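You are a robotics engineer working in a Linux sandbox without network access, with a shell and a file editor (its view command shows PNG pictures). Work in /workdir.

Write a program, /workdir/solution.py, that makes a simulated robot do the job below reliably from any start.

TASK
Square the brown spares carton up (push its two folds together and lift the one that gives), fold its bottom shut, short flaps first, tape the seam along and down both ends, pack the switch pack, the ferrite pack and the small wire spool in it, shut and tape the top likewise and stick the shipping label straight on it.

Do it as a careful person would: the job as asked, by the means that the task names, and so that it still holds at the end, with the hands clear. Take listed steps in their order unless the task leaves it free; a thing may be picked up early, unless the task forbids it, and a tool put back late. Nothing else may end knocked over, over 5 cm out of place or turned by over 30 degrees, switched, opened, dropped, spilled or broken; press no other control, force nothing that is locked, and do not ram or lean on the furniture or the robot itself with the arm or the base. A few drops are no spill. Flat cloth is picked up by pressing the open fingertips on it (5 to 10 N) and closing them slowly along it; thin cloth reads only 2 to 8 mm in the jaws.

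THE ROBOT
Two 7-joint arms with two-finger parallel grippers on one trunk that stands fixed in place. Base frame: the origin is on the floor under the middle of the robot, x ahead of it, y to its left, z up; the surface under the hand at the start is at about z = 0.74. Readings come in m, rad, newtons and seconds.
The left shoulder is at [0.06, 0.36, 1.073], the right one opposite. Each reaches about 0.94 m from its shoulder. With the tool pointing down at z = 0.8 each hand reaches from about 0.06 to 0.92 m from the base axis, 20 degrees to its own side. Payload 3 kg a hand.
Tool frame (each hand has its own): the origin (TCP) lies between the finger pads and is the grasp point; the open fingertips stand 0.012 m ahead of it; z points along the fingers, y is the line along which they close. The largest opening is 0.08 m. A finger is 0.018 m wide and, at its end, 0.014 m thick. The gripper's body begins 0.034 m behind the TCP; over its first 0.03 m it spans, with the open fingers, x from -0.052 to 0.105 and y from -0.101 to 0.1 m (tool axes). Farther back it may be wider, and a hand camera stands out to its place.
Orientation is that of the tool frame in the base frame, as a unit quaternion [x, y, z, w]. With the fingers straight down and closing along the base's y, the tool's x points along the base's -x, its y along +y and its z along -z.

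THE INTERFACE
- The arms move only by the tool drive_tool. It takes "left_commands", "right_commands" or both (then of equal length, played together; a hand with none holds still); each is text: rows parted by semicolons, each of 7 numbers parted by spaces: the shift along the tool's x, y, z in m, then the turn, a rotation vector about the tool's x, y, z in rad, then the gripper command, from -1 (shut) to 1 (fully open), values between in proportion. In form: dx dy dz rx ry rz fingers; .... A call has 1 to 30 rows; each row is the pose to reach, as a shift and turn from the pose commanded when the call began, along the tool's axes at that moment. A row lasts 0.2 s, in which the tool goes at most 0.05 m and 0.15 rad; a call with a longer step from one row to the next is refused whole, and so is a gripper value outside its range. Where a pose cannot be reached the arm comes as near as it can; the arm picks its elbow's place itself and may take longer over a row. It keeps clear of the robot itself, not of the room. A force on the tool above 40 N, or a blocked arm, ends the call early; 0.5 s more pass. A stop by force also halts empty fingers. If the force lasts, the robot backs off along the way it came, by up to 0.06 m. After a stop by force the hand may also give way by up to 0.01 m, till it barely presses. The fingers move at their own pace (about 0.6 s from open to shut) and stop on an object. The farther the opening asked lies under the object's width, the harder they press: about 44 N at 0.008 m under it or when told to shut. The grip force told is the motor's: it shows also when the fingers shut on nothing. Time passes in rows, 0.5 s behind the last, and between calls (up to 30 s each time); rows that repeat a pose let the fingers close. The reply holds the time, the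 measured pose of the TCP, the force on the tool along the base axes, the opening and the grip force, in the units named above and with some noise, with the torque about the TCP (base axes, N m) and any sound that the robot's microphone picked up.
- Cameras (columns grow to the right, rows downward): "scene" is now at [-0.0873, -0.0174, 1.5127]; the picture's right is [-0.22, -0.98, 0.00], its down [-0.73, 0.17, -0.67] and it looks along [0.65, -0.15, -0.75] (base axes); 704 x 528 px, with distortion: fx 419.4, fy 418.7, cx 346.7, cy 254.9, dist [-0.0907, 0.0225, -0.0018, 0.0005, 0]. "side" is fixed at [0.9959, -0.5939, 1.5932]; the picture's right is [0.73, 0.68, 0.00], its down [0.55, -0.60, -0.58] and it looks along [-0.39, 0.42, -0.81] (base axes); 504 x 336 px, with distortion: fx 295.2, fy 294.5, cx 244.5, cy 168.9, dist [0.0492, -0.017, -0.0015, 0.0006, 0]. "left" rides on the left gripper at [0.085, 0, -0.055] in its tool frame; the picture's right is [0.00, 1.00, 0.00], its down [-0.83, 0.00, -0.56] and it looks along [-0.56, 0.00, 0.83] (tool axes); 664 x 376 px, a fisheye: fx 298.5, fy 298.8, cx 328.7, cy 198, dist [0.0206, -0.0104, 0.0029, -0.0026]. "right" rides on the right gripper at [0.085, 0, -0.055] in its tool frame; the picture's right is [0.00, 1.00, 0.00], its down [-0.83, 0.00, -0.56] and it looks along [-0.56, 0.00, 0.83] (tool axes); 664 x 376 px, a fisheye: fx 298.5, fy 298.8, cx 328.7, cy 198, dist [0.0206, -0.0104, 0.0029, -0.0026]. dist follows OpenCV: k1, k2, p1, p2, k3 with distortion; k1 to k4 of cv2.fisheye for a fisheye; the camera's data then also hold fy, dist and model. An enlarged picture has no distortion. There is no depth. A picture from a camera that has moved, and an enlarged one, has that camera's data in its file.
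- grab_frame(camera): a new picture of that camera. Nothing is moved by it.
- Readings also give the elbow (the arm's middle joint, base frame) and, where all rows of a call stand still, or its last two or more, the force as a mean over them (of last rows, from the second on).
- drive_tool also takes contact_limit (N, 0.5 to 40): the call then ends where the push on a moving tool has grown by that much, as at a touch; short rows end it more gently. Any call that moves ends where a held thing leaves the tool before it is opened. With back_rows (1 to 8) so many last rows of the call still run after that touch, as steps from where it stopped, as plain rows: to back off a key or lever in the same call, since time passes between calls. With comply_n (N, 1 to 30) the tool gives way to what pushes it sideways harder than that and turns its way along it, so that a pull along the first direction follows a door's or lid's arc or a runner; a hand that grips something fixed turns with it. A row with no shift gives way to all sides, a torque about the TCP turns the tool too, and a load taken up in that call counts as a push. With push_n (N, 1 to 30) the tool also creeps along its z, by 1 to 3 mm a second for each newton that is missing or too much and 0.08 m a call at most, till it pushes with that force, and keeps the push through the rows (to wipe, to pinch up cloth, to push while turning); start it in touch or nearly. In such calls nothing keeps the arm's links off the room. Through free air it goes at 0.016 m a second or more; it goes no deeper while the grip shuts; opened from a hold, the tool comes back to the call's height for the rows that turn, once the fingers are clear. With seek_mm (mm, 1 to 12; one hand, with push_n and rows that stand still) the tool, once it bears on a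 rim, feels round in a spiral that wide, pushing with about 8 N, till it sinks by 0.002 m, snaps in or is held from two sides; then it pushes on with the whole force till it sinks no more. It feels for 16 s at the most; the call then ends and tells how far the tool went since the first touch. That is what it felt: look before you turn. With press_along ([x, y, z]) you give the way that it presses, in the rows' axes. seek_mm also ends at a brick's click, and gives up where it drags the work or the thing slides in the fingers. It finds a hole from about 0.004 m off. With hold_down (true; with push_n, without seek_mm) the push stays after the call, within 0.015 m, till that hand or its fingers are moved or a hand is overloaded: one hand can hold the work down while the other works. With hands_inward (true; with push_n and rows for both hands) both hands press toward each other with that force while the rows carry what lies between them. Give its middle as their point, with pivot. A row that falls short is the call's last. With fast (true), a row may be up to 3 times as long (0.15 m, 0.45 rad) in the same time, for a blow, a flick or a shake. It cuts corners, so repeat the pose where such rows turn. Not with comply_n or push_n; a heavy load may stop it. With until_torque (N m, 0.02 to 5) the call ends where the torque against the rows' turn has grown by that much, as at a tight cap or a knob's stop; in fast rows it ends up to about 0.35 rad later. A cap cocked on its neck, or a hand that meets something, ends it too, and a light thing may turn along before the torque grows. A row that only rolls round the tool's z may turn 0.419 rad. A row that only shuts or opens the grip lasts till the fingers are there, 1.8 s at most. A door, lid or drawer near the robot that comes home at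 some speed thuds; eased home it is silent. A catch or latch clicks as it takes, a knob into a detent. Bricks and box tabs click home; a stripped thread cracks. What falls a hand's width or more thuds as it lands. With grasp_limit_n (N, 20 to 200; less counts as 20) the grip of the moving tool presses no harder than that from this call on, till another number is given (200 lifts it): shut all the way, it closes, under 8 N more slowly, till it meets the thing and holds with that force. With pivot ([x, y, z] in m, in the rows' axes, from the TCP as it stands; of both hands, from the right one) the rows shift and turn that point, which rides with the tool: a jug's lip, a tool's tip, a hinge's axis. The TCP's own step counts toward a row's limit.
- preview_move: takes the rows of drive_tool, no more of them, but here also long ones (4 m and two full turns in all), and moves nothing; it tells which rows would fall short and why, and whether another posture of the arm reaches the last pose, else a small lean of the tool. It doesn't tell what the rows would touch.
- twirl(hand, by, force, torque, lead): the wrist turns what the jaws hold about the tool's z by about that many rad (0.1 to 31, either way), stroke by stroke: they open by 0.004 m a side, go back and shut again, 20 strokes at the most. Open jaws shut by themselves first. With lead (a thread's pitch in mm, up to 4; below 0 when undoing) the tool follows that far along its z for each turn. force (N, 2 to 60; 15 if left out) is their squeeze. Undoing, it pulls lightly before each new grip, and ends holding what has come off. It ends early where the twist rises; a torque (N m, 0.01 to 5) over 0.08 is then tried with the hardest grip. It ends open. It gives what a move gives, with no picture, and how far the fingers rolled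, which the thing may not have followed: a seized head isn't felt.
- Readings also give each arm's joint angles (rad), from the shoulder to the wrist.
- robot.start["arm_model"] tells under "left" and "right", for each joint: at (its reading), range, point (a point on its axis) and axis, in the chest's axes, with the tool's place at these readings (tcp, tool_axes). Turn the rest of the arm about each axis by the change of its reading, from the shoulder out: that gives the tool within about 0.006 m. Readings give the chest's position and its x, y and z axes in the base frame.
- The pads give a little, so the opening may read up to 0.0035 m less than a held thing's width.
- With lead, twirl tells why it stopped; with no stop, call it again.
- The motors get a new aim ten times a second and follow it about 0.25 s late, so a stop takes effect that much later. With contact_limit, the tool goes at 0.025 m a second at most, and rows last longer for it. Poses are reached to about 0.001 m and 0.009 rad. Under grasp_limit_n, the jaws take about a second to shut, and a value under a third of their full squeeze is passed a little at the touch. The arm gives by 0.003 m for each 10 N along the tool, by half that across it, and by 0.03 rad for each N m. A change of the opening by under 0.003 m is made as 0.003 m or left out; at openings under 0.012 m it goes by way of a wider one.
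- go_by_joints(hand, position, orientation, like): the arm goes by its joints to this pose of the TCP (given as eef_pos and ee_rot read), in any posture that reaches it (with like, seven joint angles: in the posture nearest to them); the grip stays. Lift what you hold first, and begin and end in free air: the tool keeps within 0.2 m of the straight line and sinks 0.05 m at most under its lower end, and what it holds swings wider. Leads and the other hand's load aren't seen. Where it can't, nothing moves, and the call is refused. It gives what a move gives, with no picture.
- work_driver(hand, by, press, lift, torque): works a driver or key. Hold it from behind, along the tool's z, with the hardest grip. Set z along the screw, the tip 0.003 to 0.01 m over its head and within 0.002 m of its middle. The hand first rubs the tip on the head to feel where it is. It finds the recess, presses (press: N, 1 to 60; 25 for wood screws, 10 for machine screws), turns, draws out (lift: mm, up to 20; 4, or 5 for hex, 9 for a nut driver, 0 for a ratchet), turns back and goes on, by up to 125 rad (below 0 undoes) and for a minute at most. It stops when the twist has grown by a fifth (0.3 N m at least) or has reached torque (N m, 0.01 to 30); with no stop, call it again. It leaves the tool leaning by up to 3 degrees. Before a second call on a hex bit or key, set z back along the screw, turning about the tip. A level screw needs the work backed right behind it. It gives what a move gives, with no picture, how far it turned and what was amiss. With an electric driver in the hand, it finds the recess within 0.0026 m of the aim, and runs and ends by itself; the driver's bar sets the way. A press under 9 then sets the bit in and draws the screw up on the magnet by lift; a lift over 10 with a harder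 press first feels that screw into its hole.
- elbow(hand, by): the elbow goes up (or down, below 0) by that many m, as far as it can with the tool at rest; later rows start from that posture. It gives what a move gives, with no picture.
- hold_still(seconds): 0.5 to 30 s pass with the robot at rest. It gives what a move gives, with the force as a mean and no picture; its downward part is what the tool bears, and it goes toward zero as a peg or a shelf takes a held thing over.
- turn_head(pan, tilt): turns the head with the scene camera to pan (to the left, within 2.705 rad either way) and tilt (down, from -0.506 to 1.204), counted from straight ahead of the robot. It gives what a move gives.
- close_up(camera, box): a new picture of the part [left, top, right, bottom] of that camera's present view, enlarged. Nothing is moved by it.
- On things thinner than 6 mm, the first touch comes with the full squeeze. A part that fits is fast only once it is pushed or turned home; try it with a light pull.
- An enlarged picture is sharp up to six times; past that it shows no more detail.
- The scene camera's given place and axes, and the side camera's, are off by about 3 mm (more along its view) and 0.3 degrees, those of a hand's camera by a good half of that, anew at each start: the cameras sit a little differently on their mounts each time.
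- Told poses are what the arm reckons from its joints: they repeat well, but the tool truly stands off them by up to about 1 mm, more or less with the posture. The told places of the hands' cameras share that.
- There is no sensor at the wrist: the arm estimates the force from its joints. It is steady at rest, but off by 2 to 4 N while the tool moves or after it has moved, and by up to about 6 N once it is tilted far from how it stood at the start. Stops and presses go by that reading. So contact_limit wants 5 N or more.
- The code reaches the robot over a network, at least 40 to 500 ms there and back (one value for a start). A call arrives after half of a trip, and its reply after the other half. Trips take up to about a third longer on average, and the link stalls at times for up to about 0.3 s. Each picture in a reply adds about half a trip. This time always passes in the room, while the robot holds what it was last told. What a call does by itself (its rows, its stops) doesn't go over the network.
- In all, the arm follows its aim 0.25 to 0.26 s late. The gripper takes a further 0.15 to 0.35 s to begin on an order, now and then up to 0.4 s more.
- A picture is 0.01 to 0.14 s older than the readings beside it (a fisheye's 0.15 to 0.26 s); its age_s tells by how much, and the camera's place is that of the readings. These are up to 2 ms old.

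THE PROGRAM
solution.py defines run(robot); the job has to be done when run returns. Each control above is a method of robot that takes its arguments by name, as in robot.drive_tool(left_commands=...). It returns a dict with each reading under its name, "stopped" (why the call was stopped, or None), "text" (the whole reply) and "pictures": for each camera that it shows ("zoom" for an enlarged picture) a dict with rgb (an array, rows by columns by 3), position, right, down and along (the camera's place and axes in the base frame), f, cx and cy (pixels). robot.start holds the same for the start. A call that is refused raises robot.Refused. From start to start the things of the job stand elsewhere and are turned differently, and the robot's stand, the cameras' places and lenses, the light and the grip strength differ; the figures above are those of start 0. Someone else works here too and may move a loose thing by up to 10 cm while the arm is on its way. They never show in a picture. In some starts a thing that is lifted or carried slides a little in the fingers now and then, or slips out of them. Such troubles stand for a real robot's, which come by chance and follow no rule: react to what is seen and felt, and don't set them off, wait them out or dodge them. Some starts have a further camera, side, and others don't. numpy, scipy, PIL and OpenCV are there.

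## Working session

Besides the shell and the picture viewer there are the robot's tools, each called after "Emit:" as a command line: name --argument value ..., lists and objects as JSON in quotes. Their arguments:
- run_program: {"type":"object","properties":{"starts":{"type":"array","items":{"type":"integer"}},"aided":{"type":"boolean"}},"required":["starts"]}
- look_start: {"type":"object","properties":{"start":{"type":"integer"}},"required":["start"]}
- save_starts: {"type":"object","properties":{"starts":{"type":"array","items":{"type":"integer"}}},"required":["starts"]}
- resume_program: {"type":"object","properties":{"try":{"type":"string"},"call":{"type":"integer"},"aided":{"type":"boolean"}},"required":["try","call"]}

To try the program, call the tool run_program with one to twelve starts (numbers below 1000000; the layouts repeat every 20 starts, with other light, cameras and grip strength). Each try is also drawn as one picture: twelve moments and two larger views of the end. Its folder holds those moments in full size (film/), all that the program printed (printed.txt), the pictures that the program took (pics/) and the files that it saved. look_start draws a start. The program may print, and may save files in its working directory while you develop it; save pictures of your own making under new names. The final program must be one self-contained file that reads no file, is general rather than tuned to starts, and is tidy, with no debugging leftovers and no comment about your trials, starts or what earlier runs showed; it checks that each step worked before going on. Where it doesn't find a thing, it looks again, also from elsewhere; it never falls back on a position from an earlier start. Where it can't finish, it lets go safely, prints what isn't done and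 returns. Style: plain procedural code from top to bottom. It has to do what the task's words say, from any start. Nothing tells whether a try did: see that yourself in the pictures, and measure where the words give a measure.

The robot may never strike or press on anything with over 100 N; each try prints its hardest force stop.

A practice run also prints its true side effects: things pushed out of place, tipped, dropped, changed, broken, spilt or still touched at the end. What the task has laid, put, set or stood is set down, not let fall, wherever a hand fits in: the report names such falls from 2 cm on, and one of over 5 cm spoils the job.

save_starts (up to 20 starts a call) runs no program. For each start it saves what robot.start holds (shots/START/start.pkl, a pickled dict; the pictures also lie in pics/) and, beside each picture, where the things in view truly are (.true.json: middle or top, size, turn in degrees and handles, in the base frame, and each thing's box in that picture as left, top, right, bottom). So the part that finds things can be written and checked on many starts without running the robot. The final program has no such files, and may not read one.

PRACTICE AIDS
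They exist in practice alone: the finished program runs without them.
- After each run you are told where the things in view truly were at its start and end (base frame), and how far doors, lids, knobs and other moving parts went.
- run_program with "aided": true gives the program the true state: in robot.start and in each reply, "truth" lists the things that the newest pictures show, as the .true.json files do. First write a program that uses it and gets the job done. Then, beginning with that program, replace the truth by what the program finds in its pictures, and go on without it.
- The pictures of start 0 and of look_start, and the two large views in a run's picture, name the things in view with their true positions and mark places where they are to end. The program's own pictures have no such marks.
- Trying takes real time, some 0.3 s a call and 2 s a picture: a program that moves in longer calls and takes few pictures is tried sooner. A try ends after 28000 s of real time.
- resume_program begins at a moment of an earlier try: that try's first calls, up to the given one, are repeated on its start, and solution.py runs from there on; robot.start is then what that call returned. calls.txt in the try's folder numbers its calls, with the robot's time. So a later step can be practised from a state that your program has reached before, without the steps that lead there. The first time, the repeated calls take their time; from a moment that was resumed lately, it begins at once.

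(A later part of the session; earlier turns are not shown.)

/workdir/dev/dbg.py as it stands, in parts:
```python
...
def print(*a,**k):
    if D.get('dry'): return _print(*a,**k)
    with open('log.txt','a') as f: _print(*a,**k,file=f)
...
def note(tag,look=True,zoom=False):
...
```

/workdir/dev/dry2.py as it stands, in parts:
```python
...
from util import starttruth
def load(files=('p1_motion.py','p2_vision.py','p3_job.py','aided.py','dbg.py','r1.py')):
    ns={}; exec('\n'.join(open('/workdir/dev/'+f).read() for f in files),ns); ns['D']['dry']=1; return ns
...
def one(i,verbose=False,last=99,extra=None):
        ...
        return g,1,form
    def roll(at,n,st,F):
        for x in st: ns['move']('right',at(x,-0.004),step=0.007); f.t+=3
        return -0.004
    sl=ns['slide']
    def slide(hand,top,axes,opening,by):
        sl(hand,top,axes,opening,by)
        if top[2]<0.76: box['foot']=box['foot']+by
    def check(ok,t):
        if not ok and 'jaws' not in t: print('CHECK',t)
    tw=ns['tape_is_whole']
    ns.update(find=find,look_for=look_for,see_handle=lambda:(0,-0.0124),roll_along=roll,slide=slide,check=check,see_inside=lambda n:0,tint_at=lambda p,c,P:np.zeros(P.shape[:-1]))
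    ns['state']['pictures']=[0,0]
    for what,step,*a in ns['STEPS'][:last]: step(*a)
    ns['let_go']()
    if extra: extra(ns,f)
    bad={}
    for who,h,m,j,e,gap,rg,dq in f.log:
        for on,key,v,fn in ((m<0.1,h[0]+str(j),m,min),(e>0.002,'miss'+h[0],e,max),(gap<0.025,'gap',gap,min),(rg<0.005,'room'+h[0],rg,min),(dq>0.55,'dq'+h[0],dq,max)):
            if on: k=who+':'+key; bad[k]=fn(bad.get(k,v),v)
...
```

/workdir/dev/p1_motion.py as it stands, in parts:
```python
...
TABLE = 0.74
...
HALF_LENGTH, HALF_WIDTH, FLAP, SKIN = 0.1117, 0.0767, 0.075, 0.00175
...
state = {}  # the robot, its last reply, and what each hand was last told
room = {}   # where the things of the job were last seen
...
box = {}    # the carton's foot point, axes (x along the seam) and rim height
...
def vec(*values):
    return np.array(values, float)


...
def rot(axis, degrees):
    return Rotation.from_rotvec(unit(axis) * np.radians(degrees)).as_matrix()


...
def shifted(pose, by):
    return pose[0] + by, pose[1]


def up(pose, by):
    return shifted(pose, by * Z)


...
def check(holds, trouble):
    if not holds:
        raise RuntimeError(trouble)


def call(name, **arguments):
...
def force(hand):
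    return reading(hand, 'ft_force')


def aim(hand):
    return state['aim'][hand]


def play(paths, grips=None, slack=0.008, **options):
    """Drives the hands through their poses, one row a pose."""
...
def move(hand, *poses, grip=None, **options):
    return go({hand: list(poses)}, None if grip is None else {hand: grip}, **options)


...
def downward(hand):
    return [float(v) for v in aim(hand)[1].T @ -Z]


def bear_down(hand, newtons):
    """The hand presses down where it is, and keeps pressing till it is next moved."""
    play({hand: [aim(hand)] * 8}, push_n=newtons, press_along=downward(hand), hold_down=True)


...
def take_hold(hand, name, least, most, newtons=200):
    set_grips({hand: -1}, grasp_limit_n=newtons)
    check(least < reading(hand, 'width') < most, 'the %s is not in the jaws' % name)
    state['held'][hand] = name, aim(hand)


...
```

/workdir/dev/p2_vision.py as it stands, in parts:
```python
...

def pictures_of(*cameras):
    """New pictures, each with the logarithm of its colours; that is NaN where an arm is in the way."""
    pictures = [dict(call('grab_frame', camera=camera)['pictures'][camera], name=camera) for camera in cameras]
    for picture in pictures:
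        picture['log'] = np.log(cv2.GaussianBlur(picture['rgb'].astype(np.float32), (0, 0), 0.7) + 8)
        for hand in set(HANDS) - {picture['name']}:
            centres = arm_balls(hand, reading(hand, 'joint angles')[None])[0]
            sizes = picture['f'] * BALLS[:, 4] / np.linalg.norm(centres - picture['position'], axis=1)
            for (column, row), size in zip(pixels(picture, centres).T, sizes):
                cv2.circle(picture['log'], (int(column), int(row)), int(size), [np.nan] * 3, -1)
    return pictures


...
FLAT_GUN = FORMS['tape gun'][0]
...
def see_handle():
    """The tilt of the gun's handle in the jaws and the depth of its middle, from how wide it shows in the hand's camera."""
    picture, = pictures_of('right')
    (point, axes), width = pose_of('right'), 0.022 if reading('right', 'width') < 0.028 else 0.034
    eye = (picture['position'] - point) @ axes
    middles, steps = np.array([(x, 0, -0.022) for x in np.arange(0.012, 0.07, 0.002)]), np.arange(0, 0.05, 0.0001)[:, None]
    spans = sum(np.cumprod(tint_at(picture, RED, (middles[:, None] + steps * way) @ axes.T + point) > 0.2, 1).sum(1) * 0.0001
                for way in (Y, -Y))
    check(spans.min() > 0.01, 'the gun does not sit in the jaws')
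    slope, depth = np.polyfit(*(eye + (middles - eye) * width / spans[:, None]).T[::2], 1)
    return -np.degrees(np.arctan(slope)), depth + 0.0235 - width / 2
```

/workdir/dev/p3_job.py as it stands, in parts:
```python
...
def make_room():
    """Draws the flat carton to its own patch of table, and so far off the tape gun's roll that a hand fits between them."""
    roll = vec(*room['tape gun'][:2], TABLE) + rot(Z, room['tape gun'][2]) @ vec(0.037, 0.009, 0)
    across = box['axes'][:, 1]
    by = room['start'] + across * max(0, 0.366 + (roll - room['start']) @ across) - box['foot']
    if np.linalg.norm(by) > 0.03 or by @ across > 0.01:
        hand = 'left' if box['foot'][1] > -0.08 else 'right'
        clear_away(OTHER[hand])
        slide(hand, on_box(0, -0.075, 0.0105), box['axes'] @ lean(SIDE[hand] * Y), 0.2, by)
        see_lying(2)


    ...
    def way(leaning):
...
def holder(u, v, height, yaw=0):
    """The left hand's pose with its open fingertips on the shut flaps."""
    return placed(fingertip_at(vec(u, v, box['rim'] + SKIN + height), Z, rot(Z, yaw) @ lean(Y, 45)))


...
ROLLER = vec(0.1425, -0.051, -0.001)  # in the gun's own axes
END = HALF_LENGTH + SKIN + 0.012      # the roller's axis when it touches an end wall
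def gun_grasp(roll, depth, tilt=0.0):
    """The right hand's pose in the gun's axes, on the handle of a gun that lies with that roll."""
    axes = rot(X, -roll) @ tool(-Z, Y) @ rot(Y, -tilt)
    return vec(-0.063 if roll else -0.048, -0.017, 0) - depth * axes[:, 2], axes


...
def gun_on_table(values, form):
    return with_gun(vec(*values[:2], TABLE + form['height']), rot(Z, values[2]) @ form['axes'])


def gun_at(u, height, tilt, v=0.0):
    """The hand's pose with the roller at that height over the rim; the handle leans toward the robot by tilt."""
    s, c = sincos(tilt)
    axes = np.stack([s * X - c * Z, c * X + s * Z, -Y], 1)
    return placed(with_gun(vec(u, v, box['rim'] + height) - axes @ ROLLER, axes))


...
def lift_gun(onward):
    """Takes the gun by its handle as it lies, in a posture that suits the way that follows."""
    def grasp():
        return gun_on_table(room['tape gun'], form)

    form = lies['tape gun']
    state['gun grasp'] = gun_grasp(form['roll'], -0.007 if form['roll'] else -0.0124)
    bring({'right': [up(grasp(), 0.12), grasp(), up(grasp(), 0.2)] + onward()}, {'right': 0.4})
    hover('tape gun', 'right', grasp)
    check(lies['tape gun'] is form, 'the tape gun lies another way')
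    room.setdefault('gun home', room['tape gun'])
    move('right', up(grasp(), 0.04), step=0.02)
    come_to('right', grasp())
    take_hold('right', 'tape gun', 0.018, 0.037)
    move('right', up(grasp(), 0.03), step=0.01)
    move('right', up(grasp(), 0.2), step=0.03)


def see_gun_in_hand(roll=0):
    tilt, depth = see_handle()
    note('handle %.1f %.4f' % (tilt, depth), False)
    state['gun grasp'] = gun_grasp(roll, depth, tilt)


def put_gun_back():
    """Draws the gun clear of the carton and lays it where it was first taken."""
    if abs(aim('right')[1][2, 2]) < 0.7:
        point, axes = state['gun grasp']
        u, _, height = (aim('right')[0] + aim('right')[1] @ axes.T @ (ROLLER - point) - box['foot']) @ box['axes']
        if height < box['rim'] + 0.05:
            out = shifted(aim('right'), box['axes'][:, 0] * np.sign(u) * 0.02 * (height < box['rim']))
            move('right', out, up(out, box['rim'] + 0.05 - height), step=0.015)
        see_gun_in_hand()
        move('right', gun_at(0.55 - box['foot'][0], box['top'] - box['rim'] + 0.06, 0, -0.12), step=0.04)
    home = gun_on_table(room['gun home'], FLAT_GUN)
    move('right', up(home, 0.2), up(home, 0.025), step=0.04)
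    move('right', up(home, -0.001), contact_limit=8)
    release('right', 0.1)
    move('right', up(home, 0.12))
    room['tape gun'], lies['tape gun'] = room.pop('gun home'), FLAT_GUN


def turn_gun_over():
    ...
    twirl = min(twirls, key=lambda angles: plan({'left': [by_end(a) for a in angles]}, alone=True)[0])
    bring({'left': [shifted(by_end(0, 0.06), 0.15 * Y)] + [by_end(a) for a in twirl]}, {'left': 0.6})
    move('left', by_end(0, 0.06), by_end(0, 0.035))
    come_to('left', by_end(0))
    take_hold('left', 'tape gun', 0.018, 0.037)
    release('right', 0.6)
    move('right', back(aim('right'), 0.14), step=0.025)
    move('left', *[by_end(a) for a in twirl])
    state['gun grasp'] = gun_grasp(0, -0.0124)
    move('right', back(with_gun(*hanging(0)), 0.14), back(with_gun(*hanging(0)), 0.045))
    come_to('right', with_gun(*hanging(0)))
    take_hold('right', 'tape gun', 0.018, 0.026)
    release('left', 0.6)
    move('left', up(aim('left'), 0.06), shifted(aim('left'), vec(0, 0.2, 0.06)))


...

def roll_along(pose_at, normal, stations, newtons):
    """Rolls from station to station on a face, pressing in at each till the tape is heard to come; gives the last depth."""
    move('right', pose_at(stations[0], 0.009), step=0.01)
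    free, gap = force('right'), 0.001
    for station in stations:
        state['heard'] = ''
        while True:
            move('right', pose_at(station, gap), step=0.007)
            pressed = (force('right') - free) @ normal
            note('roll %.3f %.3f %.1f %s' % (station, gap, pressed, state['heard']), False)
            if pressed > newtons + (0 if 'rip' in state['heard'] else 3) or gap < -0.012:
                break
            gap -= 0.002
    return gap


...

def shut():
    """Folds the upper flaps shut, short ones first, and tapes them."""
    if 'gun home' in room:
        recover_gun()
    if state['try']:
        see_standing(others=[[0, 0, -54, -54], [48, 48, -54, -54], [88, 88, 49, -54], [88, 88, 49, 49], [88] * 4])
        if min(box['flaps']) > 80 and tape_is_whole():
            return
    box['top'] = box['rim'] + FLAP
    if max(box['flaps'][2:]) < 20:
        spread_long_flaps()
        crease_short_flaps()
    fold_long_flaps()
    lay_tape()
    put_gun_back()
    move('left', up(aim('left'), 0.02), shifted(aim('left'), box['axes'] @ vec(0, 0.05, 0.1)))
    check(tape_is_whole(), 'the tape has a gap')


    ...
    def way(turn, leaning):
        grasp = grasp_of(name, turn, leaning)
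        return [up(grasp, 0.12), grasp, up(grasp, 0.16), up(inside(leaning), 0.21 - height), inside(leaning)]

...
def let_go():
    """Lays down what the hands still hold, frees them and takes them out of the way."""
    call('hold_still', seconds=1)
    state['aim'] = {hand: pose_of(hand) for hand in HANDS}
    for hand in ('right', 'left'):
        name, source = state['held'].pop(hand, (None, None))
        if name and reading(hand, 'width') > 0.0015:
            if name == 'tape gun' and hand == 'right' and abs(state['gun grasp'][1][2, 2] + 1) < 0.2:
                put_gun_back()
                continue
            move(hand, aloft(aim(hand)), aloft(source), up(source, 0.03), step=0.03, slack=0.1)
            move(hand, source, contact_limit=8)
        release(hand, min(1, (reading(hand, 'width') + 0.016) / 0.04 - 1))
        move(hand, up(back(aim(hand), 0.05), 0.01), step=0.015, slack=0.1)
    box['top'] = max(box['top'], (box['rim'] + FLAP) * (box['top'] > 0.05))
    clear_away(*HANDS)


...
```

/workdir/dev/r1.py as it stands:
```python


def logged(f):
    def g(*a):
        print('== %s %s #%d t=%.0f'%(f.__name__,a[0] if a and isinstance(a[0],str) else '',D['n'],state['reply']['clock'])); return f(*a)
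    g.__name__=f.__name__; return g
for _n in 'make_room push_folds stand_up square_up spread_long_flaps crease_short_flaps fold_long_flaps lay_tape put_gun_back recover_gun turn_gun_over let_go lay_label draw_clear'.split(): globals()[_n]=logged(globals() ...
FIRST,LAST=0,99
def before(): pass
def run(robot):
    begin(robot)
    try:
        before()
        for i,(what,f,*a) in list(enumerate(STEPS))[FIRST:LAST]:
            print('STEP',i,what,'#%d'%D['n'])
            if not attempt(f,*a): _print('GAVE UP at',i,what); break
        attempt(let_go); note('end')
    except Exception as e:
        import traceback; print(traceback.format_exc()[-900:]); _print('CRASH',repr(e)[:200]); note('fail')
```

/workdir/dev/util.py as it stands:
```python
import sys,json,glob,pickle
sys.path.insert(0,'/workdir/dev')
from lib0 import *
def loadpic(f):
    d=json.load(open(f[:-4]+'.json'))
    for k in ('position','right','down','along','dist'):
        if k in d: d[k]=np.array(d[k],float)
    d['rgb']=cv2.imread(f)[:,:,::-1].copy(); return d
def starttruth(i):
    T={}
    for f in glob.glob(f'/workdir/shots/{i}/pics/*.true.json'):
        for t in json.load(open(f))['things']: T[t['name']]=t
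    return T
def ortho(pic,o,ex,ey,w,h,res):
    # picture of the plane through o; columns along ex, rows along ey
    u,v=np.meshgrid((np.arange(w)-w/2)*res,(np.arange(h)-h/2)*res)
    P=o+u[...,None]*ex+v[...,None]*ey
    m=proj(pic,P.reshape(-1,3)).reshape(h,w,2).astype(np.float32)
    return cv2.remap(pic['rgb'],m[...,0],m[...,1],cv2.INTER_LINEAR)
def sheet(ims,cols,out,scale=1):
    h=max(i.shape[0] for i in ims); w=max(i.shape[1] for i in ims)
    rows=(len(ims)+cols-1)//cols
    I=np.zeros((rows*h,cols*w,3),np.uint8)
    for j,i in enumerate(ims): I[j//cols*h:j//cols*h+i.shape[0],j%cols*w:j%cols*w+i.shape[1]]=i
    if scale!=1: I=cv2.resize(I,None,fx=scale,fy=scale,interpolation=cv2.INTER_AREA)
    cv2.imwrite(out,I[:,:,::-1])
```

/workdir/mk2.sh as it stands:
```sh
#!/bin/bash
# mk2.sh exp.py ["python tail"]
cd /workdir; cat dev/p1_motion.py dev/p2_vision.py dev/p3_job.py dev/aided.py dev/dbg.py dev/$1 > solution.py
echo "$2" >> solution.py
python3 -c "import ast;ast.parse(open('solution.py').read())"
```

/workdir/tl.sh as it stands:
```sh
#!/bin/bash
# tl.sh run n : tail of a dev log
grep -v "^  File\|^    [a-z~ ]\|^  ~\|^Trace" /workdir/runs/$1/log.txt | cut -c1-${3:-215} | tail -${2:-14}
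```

```bash
cd /workdir/dev && python3 -c "
from util import starttruth
for i in range(20):
    T=starttruth(i); c=T['brown spares carton']; g=T.get('red tape gun',{'centre':[0,0,0],'yaw':0}); print(i,c['centre'][:2],c['yaw']+90,g['centre'][:2],g['yaw'])
"
```

```text
0 [0.625, -0.314] 5.0 [0.62, -0.642] 10.0
1 [0.511, -0.291] -3.0 [0.536, -0.622] 6.0
2 [0.657, -0.102] 0.0 [0.731, -0.531] 6.0
3 [0.474, -0.203] 4.0 [0.485, -0.597] -16.0
4 [0.624, -0.135] -1.0 [0, 0] 0
5 [0.666, -0.215] -4.0 [0, 0] 0
6 [0.616, -0.208] 12.0 [0, 0] 0
7 [0.522, -0.044] 7.0 [0.58, -0.38] -2.0
8 [0.452, -0.062] 19.0 [0, 0] 0
9 [0.581, -0.181] -5.0 [0, 0] 0
10 [0.666, -0.152] -5.0 [0, 0] 0
11 [0.528, -0.166] -4.0 [0, 0] 0
12 [0.669, -0.155] 6.0 [0, 0] 0
13 [0.628, -0.036] -5.0 [0, 0] 0
14 [0.608, -0.108] 10.0 [0.679, -0.489] 12.0
15 [0.619, -0.082] -7.0 [0, 0] 0
16 [0.479, -0.062] -3.0 [0, 0] 0
17 [0.622, -0.168] -8.0 [0, 0] 0
18 [0.586, -0.245] -15.0 [0, 0] 0
19 [0.476, -0.219] -4.0 [0, 0] 0
```

```bash
cd /workdir/dev && mkdir -p old/v067 && cp p1_motion.py p2_vision.py p3_job.py old/v067/ && python3 - <<'E'
import re
def sub(f,a,b):
    s=open(f).read(); assert s.count(a)==1,(f,a,s.count(a)); open(f,'w').write(s.replace(a,b))
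sub('p2_vision.py','''def pictures_of(*cameras):
    """New pictures, each with the logarithm of its colours; that is NaN where an arm is in the way."""
    pictures = [dict(call('grab_frame', camera=camera)['pictures'][camera], name=camera) for camera in cameras]
    for picture in pictures:
        picture['log'] = np.log(cv2.GaussianBlur(picture['rgb'].astype(np.float32), (0, 0), 0.7) + 8)
''','''def picture_of(camera):
    """A new picture, with the logarithm of its colours."""
    picture = call('grab_frame', camera=camera)['pictures'][camera]
    return dict(picture, name=camera, log=np.log(cv2.GaussianBlur(picture['rgb'].astype(np.float32), (0, 0), 0.7) + 8))


def pictures_of(*cameras):
    """New pictures whose colours are NaN where an arm is in the way."""
    pictures = [picture_of(camera) for camera in cameras]
    for picture in pictures:
''')
sub('p2_vision.py',"picture, = pictures_of('right')","picture = picture_of('right')")
sub('p1_motion.py',"    state['held'][hand] = name, aim(hand)\n","    state['held'] = {hand: (name, aim(hand))}\n")
sub('p3_job.py','''    """Draws the flat carton to its own patch of table, and so far off the tape gun's roll that a hand fits between them."""
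    roll = vec(*room['tape gun'][:2], TABLE) + rot(Z, room['tape gun'][2]) @ vec(0.037, 0.009, 0)
    across = box['axes'][:, 1]
    by = room['start'] + across * max(0, 0.366 + (roll - room['start']) @ across) - box['foot']
''','''    """Draws the flat carton to its own patch of table, with room for a hand toward the tape gun and the right shoulder."""
    roll = vec(*room['tape gun'][:2], TABLE) + rot(Z, room['tape gun'][2]) @ vec(0.037, 0.009, 0)
    across, place = box['axes'][:, 1], room['start']
    if place[0] < 0.5 and place[1] < -0.12:
        place = vec(0.53, *place[1:])
    by = place + across * max(0, 0.366 + (roll - place) @ across) - box['foot']
''')
sub('p3_job.py',"    return vec(-0.063 if roll else -0.048, -0.017, 0) - depth * axes[:, 2], axes","    return vec(-0.063 if roll else -0.049, -0.017, 0) - depth * axes[:, 2], axes")
sub('p3_job.py',"-0.007 if form['roll'] else -0.0124)","-0.007 if form['roll'] else -0.0116)")
sub('p3_job.py',"gun_grasp(0, -0.0124)","gun_grasp(0, -0.0116)")
sub('p3_job.py','''    state['gun grasp'] = gun_grasp(roll, depth, tilt)


def put_gun_back():
    """Draws the gun clear of the carton and lays it where it was first taken."""
    if abs(aim('right')[1][2, 2]) < 0.7:
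        point, axes = state['gun grasp']
        u, _, height = (aim('right')[0] + aim('right')[1] @ axes.T @ (ROLLER - point) - box['foot']) @ box['axes']
        if height < box['rim'] + 0.05:
            out = shifted(aim('right'), box['axes'][:, 0] * np.sign(u) * 0.02 * (height < box['rim']))
            move('right', out, up(out, box['rim'] + 0.05 - height), step=0.015)
        see_gun_in_hand()
        move('right', gun_at(0.55 - box['foot'][0], box['top'] - box['rim'] + 0.06, 0, -0.12), step=0.04)
''','''    state['gun grasp'] = gun_grasp(roll, depth, tilt)
    return tilt


def roller_place():
    """Where the roller is along the seam, and how high over the rim."""
    (point, axes), (grasp, grasp_axes) = aim('right'), state['gun grasp']
    u, _, height = (point + axes @ grasp_axes.T @ (ROLLER - grasp) - box['foot']) @ box['axes']
    return u, height - box['rim']


def put_gun_back():
    """Draws the gun clear of the carton and lays it where it was first taken."""
    if abs(aim('right')[1][2, 2]) < 0.7:
        u, height = roller_place()
        if height < 0.05:
            out = shifted(aim('right'), box['axes'][:, 0] * np.sign(u) * max(0, END + 0.012 - abs(u)) * (height < 0.005))
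            move('right', out, up(out, 0.05 - height), step=0.015, slack=0.1)
        move('right', gun_at(0.55 - box['foot'][0], box['top'] - box['rim'] + 0.06, 0, -0.12), step=0.04, slack=0.1)
''')
s=open('p3_job.py').read()
a=s.index('def roll_along('); b=s.index('def shut():')
s=s[:a]+'''def roll_on_wall(end, tilt, heights):
    """Rolls from height to height on an end wall, pressing in till the tape is heard to come; gives the last gap."""
    move('right', gun_at(end * (END + 0.009), heights[0], tilt), step=0.01)
    free, gap = force('right'), 0.001
    for height in heights:
        state['heard'] = ''
        while True:
            move('right', gun_at(end * (END + gap), height, tilt), step=0.007)
            pressed = end * (force('right') - free) @ box['axes'][:, 0]
            note('roll %.3f %.3f %.1f %s' % (height, gap, pressed, state['heard']), False)
            if 'rip' in state['heard'] or pressed > (5.5 if end > 0 else 9) or gap < (-0.008 if height == -0.05 and end > 0 else -0.012):
                break
            gap -= 0.002
    return gap


def lay_tape():
    """Sticks the tape up the far end wall, along the seam and down the near wall, and cuts it."""
    def on_top(u, height=SKIN + 0.012):
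        return gun_at(u, height, np.interp(u, [-0.1, 0, 0.1], [30, 0, -10]))

    def roll_on_top(places):
        height = roller_place()[1]
        move('right', *[on_top(u, height) for u in places], step=0.006, push_n=9, press_along=downward('right'))

    def upright():
        return [gun_at(0.6 - box['foot'][0], 0.07, 0, -0.12), gun_at(END + 0.015, 0.04, -15)]

    for _ in range(3):
        lift_gun(lambda: upright() + [gun_at(END, -0.05, -15), on_top(0.1), on_top(0), on_top(-0.1), gun_at(-END - 0.01, 0, 52),
                                      gun_at(-END, -0.05, 52), gun_at(-END - 0.03, -0.05, 35), gun_at(-END - 0.03, 0.04, 30),
                                      gun_at(0.55 - box['foot'][0], 0.07, 0, -0.12), gun_on_table(room['tape gun'], FLAT_GUN)])
        move('right', *upright(), step=0.03)
        if abs(see_gun_in_hand()) < 4:
            break
        put_gun_back()
    check('right' in state['held'], 'the tape gun keeps sliding in the jaws')
    bear_down('left', 19)
    note('gun upright')
    move('right', gun_at(END + 0.015, 0.02, -15))
    gap = roll_on_wall(1, -15, (-0.05, -0.032, -0.013))
    move('right', gun_at(END + gap, 0.024, -15), on_top(0.1, 0.028), step=0.008)
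    move('right', on_top(0.1, 0.016), step=0.005)
    roll_on_top([0.1] * 2)
    play({'right': [aim('right')] * 5}, push_n=9, press_along=downward('right'))
    note('pressed %.4f %s' % (roller_place()[1], force('right')), False)
    roll_on_top([0.05])
    note('pressed %.4f %s' % (roller_place()[1], force('right')), False)
    move('left', up(aim('left'), 0.015), step=0.008)
    move('left', holder(-0.04, 0.06, 0.015), holder(-0.04, 0.06, 0.002), step=0.015)
    bear_down('left', 19)
    roll_on_top(np.linspace(0.04, -0.1, 15))
    note('along %.4f' % roller_place()[1])
    move('right', gun_at(-0.108, roller_place()[1], 35), gun_at(-END - 0.004, 0.017, 45), gun_at(-END - 0.009, 0, 52), step=0.008)
    gap = roll_on_wall(-1, 52, (-0.014, -0.032, -0.05))
    state['heard'] = ''
    for tilt in (46, 42, 38, 34, 30):
        move('right', gun_at(-END - gap - 0.001, -0.05, tilt), step=0.005)
        note('cut %d %s' % (tilt, state['heard']), False)
        if 'snap' in state['heard']:
            break
    move('right', gun_at(-END - 0.02, -0.05, tilt), step=0.008, slack=0.02)
    note('taped')
    see_gun_in_hand()


'''+s[b:]
s=s.replace("    roll_on_top([0.1] * 2)\n    play({'right': [aim('right')] * 5}, push_n=9","    play({'right': [aim('right')] * 7}, push_n=9")
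s=s.replace("name, source = state['held'].pop(hand, (None, None))","name, source = state['held'].get(hand, (None, None))")
open('p3_job.py','w').write(s)
E
sed -i "s/roll_along=roll/roll_on_wall=roll/; s/    def roll(at,n,st,F):/    def roll(end,tilt,st):/; s/for x in st: ns\['move'\]('right',at(x,-0.004),step=0.007); f.t+=3/for x in st: ns['move']('right',ns['gun_at'](end*(ns['END']-0.004),x,tilt),step=0.007); f.t+=3/" dry2.py; export OMP_NUM_THREADS=1; python3 dry2.py 3 19 & python3 dry2.py 8 2; wait
```

```text
8 [0.452, -0.062] t=848 lift_gun=1.7* lift_gun=1.3* jumps 25 
     lay_tape:r4=0.074 roll:r4=0.078
3 [0.474, -0.203] t=865 turn_over=2.9* jumps 24 
     turn_over/b:l5=0.072 turn_over:l5=0.044 see_stand/b:l5=0.057
2 [0.657, -0.102] t=846 lift_gun=1.2* jumps 24 
     lay_tape:r4=0.095
19 [0.476, -0.219] t=863 turn_over=2.5* jumps 23 
     stand_up:gap=0.017 turn_over/b:l5=0.082 turn_over:l5=0.052 see_stand/b:l5=0.074
```

```bash
cd /workdir && ./mk2.sh r1.py "RESUME=('067_start20',109);FIRST=3
def before():
    lay_tape(); put_gun_back(); move('left', up(aim('left'), 0.02), shifted(aim('left'), box['axes'] @ vec(0, 0.05, 0.1))); tape_is_whole()"
```

```text
(no output)
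```

Emit:
resume_program --try "067_start20" --call 109 --aided true

```text
start 20: the program ran to its end; ended at 1000 s after 414 calls; force stops 0; side effects: spares carton on the floor; order ferrite pack on the floor; order wire spool on the floor; picture: runs/069_start20/film.png
truly, at the start (base frame, m): brown spares carton middle [0.625, -0.314, 0.742], turned -85.0 degrees; switch pack middle [0.493, -0.01, 0.757], turned -102.0 degrees; brown spares carton inside top [0.585, -0.317, 0.818], turned -85.0 degrees; ferrite pack middle [0.602, -0.035, 0.756], turned -157.0 degrees; small wire spool middle [0.588, 0.104, 0.756], turned 76.0 degrees; shipping label middle [0.716, 0.101, 0.815], turned -89.0 degrees; brown spares carton left bottom flap middle [0.542, -0.285, 0.748], turned to 0.0 degrees (shut 90.0, open 0.0); brown spares carton front bottom flap middle [0.541, -0.321, 0.742], turned to 0.0 degrees (shut 90.0, open 0.0); brown spares carton back bottom flap middle [0.554, -0.47, 0.751], turned to 0.0 degrees (shut 90.0, open 0.0); brown spares carton left wall middle [0.622, -0.279, 0.748], turned to 2.0 degrees (shut 90.0, open 0.0); brown spares carton back wall middle [0.637, -0.463, 0.751], turned to 178.0 degrees (shut 90.0, open 0.0); label feeder middle [0.749, 0.102, 0.777], turned -89.0 degrees; brown spares carton left top flap middle [0.701, -0.272, 0.748], turned to 0.0 degrees (shut 90.0, open 0.0); brown spares carton front top flap middle [0.708, -0.307, 0.742], turned to 0.0 degrees (shut 90.0, open 0.0); brown spares carton back top flap middle [0.721, -0.456, 0.751], turned to 0.0 degrees (shut 90.0, open 0.0); red tape gun middle [0.62, -0.642, 0.769], turned 10.0 degrees
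truly, at the end (base frame, m): brown spares carton middle [0.243, -0.403, 0.114], turned -91.0 degrees; switch pack middle [0.245, -0.347, 0.12], turned 84.0 degrees; ferrite pack middle [0.254, -0.279, 0.05], turned -34.0 degrees; small wire spool middle [0.221, -0.281, 0.03], turned -91.0 degrees; shipping label middle [0.198, -0.289, 0.114], turned -91.0 degrees
truly, parts that move: brown spares carton left bottom flap turns from 90 (shut) to 0 (open) degrees: 0 at the start, 0 to 91 on the way, 89.7 at the end; brown spares carton front bottom flap turns from 90 (shut) to 0 (open) degrees: 0 at the start, -103.9 to 90.3 on the way, 90 at the end; brown spares carton back bottom flap turns from 90 (shut) to 0 (open) degrees: 0 at the start, -102 to 90.3 on the way, 90 at the end; brown spares carton left wall turns from 90 (shut) to 0 (open) degrees: 2 at the start, 2 to 135 on the way, 87.5 at the end; brown spares carton back wall turns from 90 (shut) to 0 (open) degrees: 178 at the start, 45 to 178 on the way, 92.5 at the end; brown spares carton left top flap turns from 90 (shut) to 0 (open) degrees: 0 at the start, -2 to 92.8 on the way, 89.9 at the end; brown spares carton front top flap turns from 90 (shut) to 0 (open) degrees: 0 at the start, -106.1 to 90.3 on the way, 90.2 at the end; brown spares carton back top flap turns from 90 (shut) to 0 (open) degrees: 0 at the start, -104.6 to 90.3 on the way, 90.2 at the end
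TROUBLE a move ended early (out of reach) #237
TROUBLE a move ended early (out of reach) #392
TROUBLE the carton was not seen standing #470
TROUBLE the carton was not seen standing #484
TROUBLE the carton was not seen standing #498
TROUBLE the carton was not seen standing #512
GAVE UP at 8 sticking the label on
```

```bash
cd /workdir; ./tl.sh 069_start20 400 230 | grep -v "heard: rip'\]\|see#.*q0.[6-9].*xxx" | head -230
```

```text
== lay_tape  #109 t=219
  see#111 tape gun/0 r q0.89 (0.623 -0.641) 10 ERR 2.7 1.4 0.5 [t2:0.39 t1:0.30]
  see#113 tape gun/0 r q0.72 (0.623 -0.640) 11 ERR 2.8 1.9 0.7 [t2:0.67 t3:0.52]
  #120 handle -0.5 -0.0102
#122 gun upright t=242 L [ 0.4867 -0.2831  0.9229] [-2.2  1.8 19.8] w0.0799 R [ 0.7353 -0.1847  1.1223] [-1.  -0.3 -1.3] w0.0220 ([0.553, -0.34, 0.861], 20.0, 90) bb=90 bt=4 bw=93 fb=90 ft=0 lb=90 lt=-1 lw=87
  #125 roll -0.050 0.001 -0.1 
  #126 roll -0.050 -0.001 2.0 
  #127 roll -0.050 -0.003 2.8 
  #128 roll -0.050 -0.005 5.2 
  #129 roll -0.050 -0.007 5.8 
  #130 roll -0.032 -0.007 4.1 heard: rip
  #131 roll -0.013 -0.007 4.6 heard: rip
  #134 pressed 0.0093 [-0.5 -1.7  4.8]
   >>#135 ['heard: rip, rip']
  #135 pressed 0.0094 [1.  0.2 9. ]
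   >>#139 ['heard: rip, rip, rip, rip']
   >>#140 ['heard: rip, rip']
#141 along 0.0027 t=281 L [ 0.471  -0.2203  0.9231] [ 0.   0.1 19.6] w0.0799 R [ 0.3712 -0.312   1.0926] [ 1.1  0.  11.6] w0.0227 ([0.553, -0.339, 0.861], 20.0, 90) bb=90 bt=4 bw=92 fb=90 ft=0 lb=90 lt=-1 lw=88
  #144 roll -0.014 0.001 0.8 
  #145 roll -0.014 -0.001 0.2 
  #146 roll -0.014 -0.003 1.2 
  #147 roll -0.014 -0.005 3.0 
  #148 roll -0.014 -0.007 5.1 heard: rip
  #149 roll -0.032 -0.007 5.6 heard: rip
  #150 roll -0.050 -0.007 3.7 
  #151 roll -0.050 -0.009 5.7 
  #152 roll -0.050 -0.011 2.8 
  #153 roll -0.050 -0.013 6.9 
  #154 cut 46 
   >>#155 ['heard: snap']
  #155 cut 42 heard: snap
#157 taped t=305 L [ 0.4712 -0.2203  0.9231] [-2.   0.5 19.1] w0.0799 R [ 0.2898 -0.3396  1.0219] [-0.5 -1.  -2.7] w0.0220 ([0.557, -0.337, 0.861], 21.0, 90) bb=90 bt=4 bw=92 fb=90 ft=0 lb=90 lt=-1 lw=88
  #158 handle -1.9 -0.0105
== put_gun_back  #158 t=305
  plan? tape_is_whole 0.17 
  see#171 standing/0 lrs q0.76 (0.530 -0.266) 21 89 90 90 90 91 ERR -1.8 -0.6 0.1 1.1 0.1 0.1 -0.6 0.5 
  #171 tape [-2.  3.  7. 10. 13. 13. 14. 14.  0. 13. 13. 13. 14. 13. 12. 15. 15. 15.]
STEP 3 turning the carton over #171
  plan turn_over 0.34 {'l': array([-0.1 , -0.6 , -0.21,  2.7 ,  1.33,  1.33, -2.07]), 'r': None}
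#177 squeezed t=351 L [ 0.4593 -0.1948  0.8927] [-5.1  9.6  4.3] w0.0799 R [ 0.5254 -0.3671  0.8931] [ 2.8 -8.2  1.9] w0.0799 ([0.557, -0.338, 0.862], 21.0, 90) bb=90 bt=0 bw=92 fb=90 ft=0 lb=90 lt=-1 lw=88 rb=90 rw=88
#180 on end t=357 L [ 0.5594 -0.1584  0.8945] [-4.1  8.7  9.9] w0.0788 R [ 0.6239 -0.3286  0.8953] [  1.4 -11.3  10.8] w0.0799 ([0.592, -0.325, 0.857], 113.0, 89) bb=90 bt=0 bw=92 fb=90 ft=0 lb=90 lt=-1 lw=88 rb=90 rw=88
  see#191 standing/0 lrs q0.88 (0.529 -0.265) 20 93 2 -0 2 0 ERR -0.7 -0.0 -0.1 0.0 0.5 0.8 1.6 -0.0 
== spread_long_flaps  #191 t=383
  see#199 standing/0 lrs q0.76 (0.528 -0.265) 20 93 2 -1 -53 -54 ERR -1.2 0.4 -0.2 0.8 0.6 0.6 0.1 -0.2 
STEP 4 packing the switch pack #199
  see#200 shipping label/0 s q0.97 (0.697 0.101) 2 ERR -19.5 -0.4 0.8 [s0:0.07]
  see#201 switch pack/0 s q1.00 (0.480 -0.009) 78 ERR -12.9 1.4 -0.1 [s0:0.22 s1:0.22]
  see#205 switch pack/0 r q1.00 (0.492 -0.009) 78 ERR -0.7 1.4 -0.2 [s1:0.76 s2:0.75]
  see#206 switch pack/0 r q1.00 (0.492 -0.009) 78 ERR -0.6 1.3 -0.2 [s1:0.76 s2:0.75]
  see#208 switch pack/0 r q1.00 (0.493 -0.008) 78 ERR 0.1 1.8 -0.3 [s1:0.73 s2:0.48]
#212 gripped t=417 L [0.3997 0.5999 1.1499] [-0.2 -0.1  0.1] w0.0796 R [ 0.4929 -0.008   0.7758] [ 0.4 -0.6  0.6] w0.0508 ([0.559, -0.336, 0.787], -160.0, 90) bb=90 bt=-53 bw=92 fb=90 lb=90 lt=-1 lw=88 rb=90 rw=88
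#217 inside t=426 L [0.3995 0.5999 1.1499] [-0.3  0.4  0.2] w0.0796 R [ 0.577  -0.2473  0.8104] [-1.7 -1.6  8. ] w0.0508 ([0.559, -0.336, 0.787], -160.0, 90) bb=90 bt=-59 bw=92 fb=90 ft=-58 lb=90 lt=-1 lw=88 rb=90 rw=88
  see#223 standing/0 lrs q0.75 (0.529 -0.265) 20 93 2 -1 -53 -54 ERR -0.8 0.5 -0.2 0.8 0.3 0.7 -0.2 0.1 
  #223 inside switch pack 575
STEP 5 packing the ferrite pack #223
  see#224 ferrite pack/1 s q1.00 (0.596 -0.036) 19 ERR -6.1 -0.8 -3.9 [f0:0.25]
  see#228 ferrite pack/1 l q1.00 (0.602 -0.036) 23 ERR -0.4 -0.6 0.2 [f2:0.80 f0:0.79]
  see#229 ferrite pack/1 l q1.00 (0.601 -0.035) 23 ERR -0.7 -0.4 0.4 [f0:0.82 f2:0.60]
  see#231 ferrite pack/1 l q1.00 (0.601 -0.035) 23 ERR -0.8 -0.5 0.3 [f0:0.71 f2:0.50]
#235 gripped t=454 L [ 0.6012 -0.0352  0.7738] [-1.2  0.7  1.1] w0.0493 R [ 0.4002 -0.5999  1.1501] [-1.6 -0.4  1.7] w0.0796 ([0.559, -0.336, 0.787], -160.0, 90) bb=90 bt=-53 bw=92 fb=90 lb=90 lt=-1 lw=88 rb=90 rw=88
   >>#237 ['left hand out of reach, approached as far as the arm can: row 15 (row 15: joint 7 at its end (1 is at the shoulder); short by 0.014 m and 0.157 rad)']
  pack:1336
#238 TROUBLE a move ended early (out of reach) t=460 L [ 0.5431 -0.1498  0.9417] [-0.7 -0.8 -4.5] w0.0493 R [ 0.3998 -0.6     1.1499] [0.2 1.2 1.1] w0.0796 ([0.559, -0.336, 0.787], -160.0, 90) bb=90 bt=-53 bw=92 fb=90 ft=-54 lb=90
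Trouble: a move ended early (out of reach).
== let_go  #238 t=460
  see#253 standing/0 lrs q0.76 (0.529 -0.265) 20 93 1 -0 -53 -54 ERR -0.7 0.3 -0.1 0.6 0.1 0.8 -0.3 0.2 
  #253 inside ferrite pack 0
  see#254 ferrite pack/1 s q1.00 (0.591 -0.036) 23 ERR -11.4 1.4 -0.0 [f0:0.57 f0:0.32]
  see#258 ferrite pack/1 l q1.00 (0.602 -0.038) 23 ERR 0.3 -0.7 0.3 [f0:1.00 f2:0.77]
  see#259 ferrite pack/1 l q1.00 (0.602 -0.038) 23 ERR 0.1 -0.9 0.3 [f0:1.00 f2:0.57]
  see#261 ferrite pack/1 l q1.00 (0.602 -0.038) 23 ERR 0.5 -1.3 0.3 [f0:0.71 f2:0.58]
#265 gripped t=507 L [ 0.6024 -0.038   0.774 ] [-0.9 -0.2  1.2] w0.0493 R [ 0.4    -0.6     1.1498] [-0.6  0.2  0.1] w0.0796 ([0.559, -0.336, 0.787], -160.0, 90) bb=90 bt=-53 bw=92 fb=90 lb=90 lt=-1 lw=88 rb=90 rw=88
#270 inside t=515 L [ 0.4784 -0.2846  0.8551] [-0.7  1.2 -3.7] w0.0493 R [ 0.4002 -0.5999  1.1497] [-0.8  0.4 -0.1] w0.0796 ([0.559, -0.336, 0.787], -160.0, 90) bb=90 bt=-53 bw=92 fb=90 ft=-54 lb=90 lt=-1 rb=90 rt=0 rw=88
  see#276 standing/0 lrs q0.75 (0.526 -0.267) 20 93 1 -1 -53 -53 ERR -1.4 0.5 -0.6 0.7 0.6 0.3 -0.2 0.0 
  #276 inside ferrite pack 401
STEP 6 packing the small wire spool #276
  see#277 small wire spool/0 s q1.00 (0.573 0.103) 0 ERR -15.1 -0.9 0.0 [s0:0.00 s1:0.00]
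  see#281 small wire spool/0 r q1.00 (0.586 0.102) 0 ERR -2.1 -1.6 0.0 [s1:0.18]
  see#282 small wire spool/0 r q1.00 (0.586 0.103) 0 ERR -2.1 -1.4 0.0 [s1:0.18]
  see#284 small wire spool/0 r q0.95 (0.586 0.103) 0 ERR -2.1 -1.2 0.0 [s1:0.27]
#288 gripped t=542 L [0.4009 0.599  1.1502] [-0.7  0.8  0.4] w0.0799 R [0.5855 0.1027 0.7701] [-0.1  0.8  0. ] w0.0536 ([0.558, -0.338, 0.787], -159.0, 90) bb=90 bt=-53 bw=92 fb=90 lb=90 lt=-1 lw=88 rb=90 rw=88
#293 inside t=553 L [0.4012 0.5991 1.15  ] [-0.2 -0.7 -1.3] w0.0799 R [ 0.5745 -0.249   0.8134] [-0.6 -0.5 -1. ] w0.0533 ([0.558, -0.338, 0.787], -159.0, 90) bb=90 bt=-53 bw=92 fb=90 ft=-54 lb=90 lt=-1 lw=88 rb=90 rw=88
  see#299 standing/0 lrs q0.77 (0.526 -0.267) 20 93 1 -1 -53 -54 ERR -1.2 0.5 -0.6 0.6 0.4 0.4 -0.4 0.0 
  #299 inside small wire spool 116
STEP 7 shutting and taping the top #299
== spread_long_flaps  #299 t=563
== crease_short_flaps  #299 t=563
  see#312 standing/0 lrs q0.86 (0.530 -0.270) 24 93 48 48 -53 -52 ERR -1.6 -1.3 0.2 0.4 2.1 1.8 -0.1 1.6 
== fold_long_flaps  #312 t=595
  plan fold_long_flaps 0.46 {'l': array([-0.86, -0.81,  0.52,  2.55,  1.15,  1.52, -1.83]), 'r': array([-1.91,  1.16,  2.35,  2.52, -0.85,  1.28, -1.17])}
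#319 short flaps held t=616 L [ 0.4112 -0.1022  0.951 ] [-1.2  0.7  3.4] w0.0796 R [ 0.5798 -0.2932  0.8305] [-0.6 -1.4  8.2] w0.0594 ([0.566, -0.338, 0.787], -156.0, 90) bb=90 bt=-53 bw=92 fb=90 ft=-58 lb=90 lt=92 lw=88 rb=90 rt=
#323 left flap t=627 L [ 0.4756 -0.2436  0.8572] [-0.6 -0.6  7.3] w0.0796 R [ 0.5803 -0.2937  0.8295] [ 0.  -2.4  5.4] w0.0598 ([0.566, -0.336, 0.787], -156.0, 90) bb=90 bt=77 bw=92 fb=90 ft=-60 lb=90 lt=93 lw=88 rt=92 rw=88
#328 right flap t=640 L [ 0.4751 -0.2427  0.8594] [-1.9  2.5  5.8] w0.0796 R [ 0.5813 -0.2841  0.8497] [ 0.4  1.9 10.3] w0.0637 ([0.566, -0.335, 0.787], -155.0, 90) bb=90 bt=74 bw=92 fb=90 ft=90 lb=90 lt=90 lw=88 rt=90 rw=88
#333 taken over t=650 L [ 0.4863 -0.2858  0.8494] [-0.3 -0.8  9.5] w0.0796 R [ 0.6018 -0.3309  0.946 ] [-1.3 -1.4  1.1] w0.0637 ([0.566, -0.335, 0.787], -155.0, 90) bb=90 bt=90 bw=92 fb=90 ft=90 lb=90 lt=90 rb=90 rt=90 rw=88
  see#336 standing/0 rs q0.87 (0.528 -0.266) 25 93 88 88 88 88 ERR -2.3 1.0 -0.5 0.2 -1.7 -1.8 -1.9 -1.5 [s0:0.77]
== lay_tape  #336 t=652
  see#338 tape gun/0 r q0.88 (0.622 -0.640) 11 ERR 3.2 1.3 0.1 [t1:0.45 t2:0.41]
  see#340 tape gun/0 r q0.72 (0.622 -0.639) 11 ERR 2.5 1.9 0.4 [t2:0.63 t3:0.43]
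  #347 handle -0.4 -0.0092
#349 gun upright t=675 L [ 0.4862 -0.2857  0.8489] [-2.7  2.6 18.6] w0.0796 R [ 0.7263 -0.1638  1.0472] [-0.4 -1.6 -1.4] w0.0220 ([0.566, -0.335, 0.787], -155.0, 90) bb=90 bt=90 bw=92 fb=90 ft=90 lt=90 rb=90 rt=90 rw=88
  #352 roll -0.050 0.001 0.3 
  #353 roll -0.050 -0.001 1.6 
  #354 roll -0.050 -0.003 3.2 heard: rip
   >>#355 ['heard: snap, rip']
  #355 roll -0.032 -0.003 2.0 heard: snap, rip
  #356 roll -0.013 -0.003 3.2 
  #357 roll -0.013 -0.005 4.4 heard: rip
  #360 pressed 0.0116 [-0.5  0.2  4.3]
   >>#361 ['heard: rip, rip']
  #361 pressed 0.0112 [0.5 1.1 5.9]
   >>#365 ['heard: rip, rip, rip, rip']
   >>#366 ['heard: rip, rip']
#367 along 0.0040 t=714 L [ 0.4668 -0.225   0.8489] [-1.8  1.4 20. ] w0.0796 R [ 0.3779 -0.3255  1.0179] [0.7 0.  9.6] w0.0227 ([0.566, -0.335, 0.787], -155.0, 90) bb=90 bt=90 bw=92 fb=90 ft=90 lt=90 rb=90 rt=90 rw=88
  #370 roll -0.014 0.001 0.1 
  #371 roll -0.014 -0.001 -0.4 
  #372 roll -0.014 -0.003 0.0 
  #373 roll -0.014 -0.005 0.6 
  #374 roll -0.014 -0.007 3.3 
  #375 roll -0.014 -0.009 5.1 heard: rip
  #376 roll -0.032 -0.009 3.9 heard: rip
   >>#377 ['heard: rip, snap, rip']
  #377 roll -0.050 -0.009 6.3 heard: rip, snap, rip
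  #378 cut 46 
   >>#379 ['heard: snap']
  #379 cut 42 heard: snap
#381 taped t=736 L [ 0.4668 -0.2251  0.849 ] [-1.2  2.1 18.7] w0.0796 R [ 0.2986 -0.3622  0.9467] [-0.4  0.3 -2.5] w0.0220 ([0.566, -0.335, 0.787], -155.0, 90) bb=90 bt=90 bw=92 fb=90 ft=90 lt=90 rb=90 rt=90 rw=88
  #382 handle -0.7 -0.0095
== put_gun_back  #382 t=736
  plan? tape_is_whole 0.21 
   >>#392 ['left hand out of reach, approached as far as the arm can: row 20 (row 20: the arm would meet the other arm; short by 0.011 m and 0.0 rad)']
  bring:388 < tape_is_whole:691 < shut:1213
#393 TROUBLE a move ended early (out of reach) t=768 L [ 0.3968 -0.252   0.9013] [-0.3  0.8 -0.8] w0.0796 R [ 0.659  -0.2695  0.9005] [-0.7 -0.2  0.4] w0.0799 ([0.566, -0.335, 0.787], -155.0, 90) bt=90 bw=92 fb=90 ft=90 lb=90 lt=9
Trouble: a move ended early (out of reach).
== let_go  #393 t=768
  see#406 standing/0 lrs q0.93 (0.530 -0.267) 25 93 87 87 81 85 ERR -0.9 0.1 -0.3 0.0 -2.4 -2.8 -9.6 -5.1 [s0:0.93 s0:0.84]
  plan? tape_is_whole 0.27 
  see#413 standing/0 lrs q0.72 (0.529 -0.268) 25 93 90 90 90 89 ERR -1.4 -1.2 -0.3 0.5 0.1 0.1 0.1 -1.0 
  #413 tape [-1.  4.  9. 14. 11. 10. 14. 13. 13. 13. 14. 13. 14. 14. 15. 15. 14. 14.]
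STEP 8 sticking the label on #413
== lay_label  #413 t=809
  plan? lay_label 0.21 
  see#419 shipping label/0 l q0.95 (0.717 0.100) 2 ERR 0.8 -0.9 0.6 
#423 label pinched t=832 L [0.6761 0.0991 0.8331] [2.5 2.8 0.6] w0.0004 R [ 0.3999 -0.5999  1.1502] [-0.1  0.4  0.5] w0.0799 ([0.566, -0.335, 0.787], -155.0, 90) bb=90 bt=90 bw=92 fb=90 ft=90 lb=90 lt=90 lw=88 rt=90
#428 label over carton t=839 L [ 0.5101 -0.2359  0.9536] [ 0.9  1.1 -1.8] w0.0004 R [ 0.3998 -0.6     1.1503] [-0.1  0.8  0.8] w0.0799 ([0.566, -0.335, 0.787], -155.0, 90) bb=90 bt=90 bw=92 fb=90 ft=90 lb=90 lt=90 lw=88 rt=90 rw=8
  see#437 standing/0 lrs q0.84 (0.525 -0.268) 26 93 90 90 90 89 ERR -1.2 -0.5 0.2 0.2 0.1 0.0 0.1 -1.3 
  see#439 stuck label/0 lr q0.85 (0.506 -0.237) 26 ERR -0.6 -1.4 0.5 
#447 smoothed t=873 L [0.4    0.5999 1.15  ] [ 1.6  0.7 -0.1] w0.0796 R [ 0.5038 -0.229   0.8475] [1.2 1.6 6.9] w0.0796 
#453 smoothed t=883 L [0.4    0.5999 1.15  ] [ 0.8  1.4 -0.5] w0.0796 R [ 0.5115 -0.2452  0.8475] [1.8 1.4 4.9] w0.0796 
#459 smoothed t=894 L [0.4    0.5999 1.15  ] [ 0.7  1.1 -0.4] w0.0796 R [ 0.495  -0.2131  0.847 ] [1.8 2.  6.4] w0.0796 
#465 smoothed t=905 L [0.4    0.5999 1.15  ] [-0.2  1.7 -0.6] w0.0796 R [ 0.5194 -0.2596  0.8466] [1.3 0.8 6.2] w0.0796 
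   >>#467 ['heard: thud, thud, thud']
  see#470 standing/0 lrs q0.05 (0.417 -0.135) -2 92 90 90 90 89  [s0:0.01]
  see_standing:679 < see_stuck_label:1409 < stick_label:1436
#471 TROUBLE the carton was not seen standing t=912 L [ 0.473  -0.1602  1.021 ] [-0.2  0.4 -0.5] w0.0796 R [ 0.5781 -0.3747  1.0206] [0.3 0.1 0.1] w0.0799 ([0.243, -0.403, 0.114], -91.0, 91) 
Trouble: the carton was not seen standing.
== let_go  #471 t=912
  see#484 standing/0 lrs q0.06 (0.417 -0.135) -2 93 90 90 90 89  [s0:0.01]
  see_standing:679 < see_stuck_label:1409 < stick_label:1421
#485 TROUBLE the carton was not seen standing t=934 L [ 0.472  -0.1605  1.0214] [ 0.2  0.2 -1.3] w0.0796 R [ 0.5783 -0.3754  1.021 ] [ 0.1 -0.4 -0.5] w0.0799 ([0.243, -0.403, 0.114], -91.0, 91) 
Trouble: the carton was not seen standing.
== let_go  #485 t=934
  see#498 standing/0 lrs q0.05 (0.414 -0.135) -1 93 90 90 90 89  [s0:0.01]
  see_standing:679 < see_stuck_label:1409 < stick_label:1421
#499 TROUBLE the carton was not seen standing t=958 L [ 0.4724 -0.1611  1.0211] [ 0.3 -1.5 -1.6] w0.0796 R [ 0.5783 -0.3755  1.0208] [0.3 0.4 1.1] w0.0799 ([0.243, -0.403, 0.114], -91.0, 91) 
Trouble: the carton was not seen standing.
== let_go  #499 t=958
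  see#512 standing/0 lrs q0.06 (0.417 -0.136) -2 92 90 90 90 89  [s0:0.01]
  see_standing:679 < see_stuck_label:1409 < stick_label:1421
#513 TROUBLE the carton was not seen standing t=982 L [ 0.4724 -0.1609  1.0207] [0.  1.2 0.6] w0.0796 R [ 0.5785 -0.3761  1.0212] [-0.4 -1.1  0.1] w0.0799 ([0.243, -0.403, 0.114], -91.0, 91) 
Trouble: the carton was not seen standing.
== let_go  #513 t=982
#523 end t=1000 L [0.4002 0.6002 1.1505] [-1.1  0.1  0.6] w0.0796 R [ 0.3999 -0.5999  1.1498] [ 0.2 -0.3 -0.4] w0.0799 ([0.243, -0.403, 0.114], -91.0, 91) 
```

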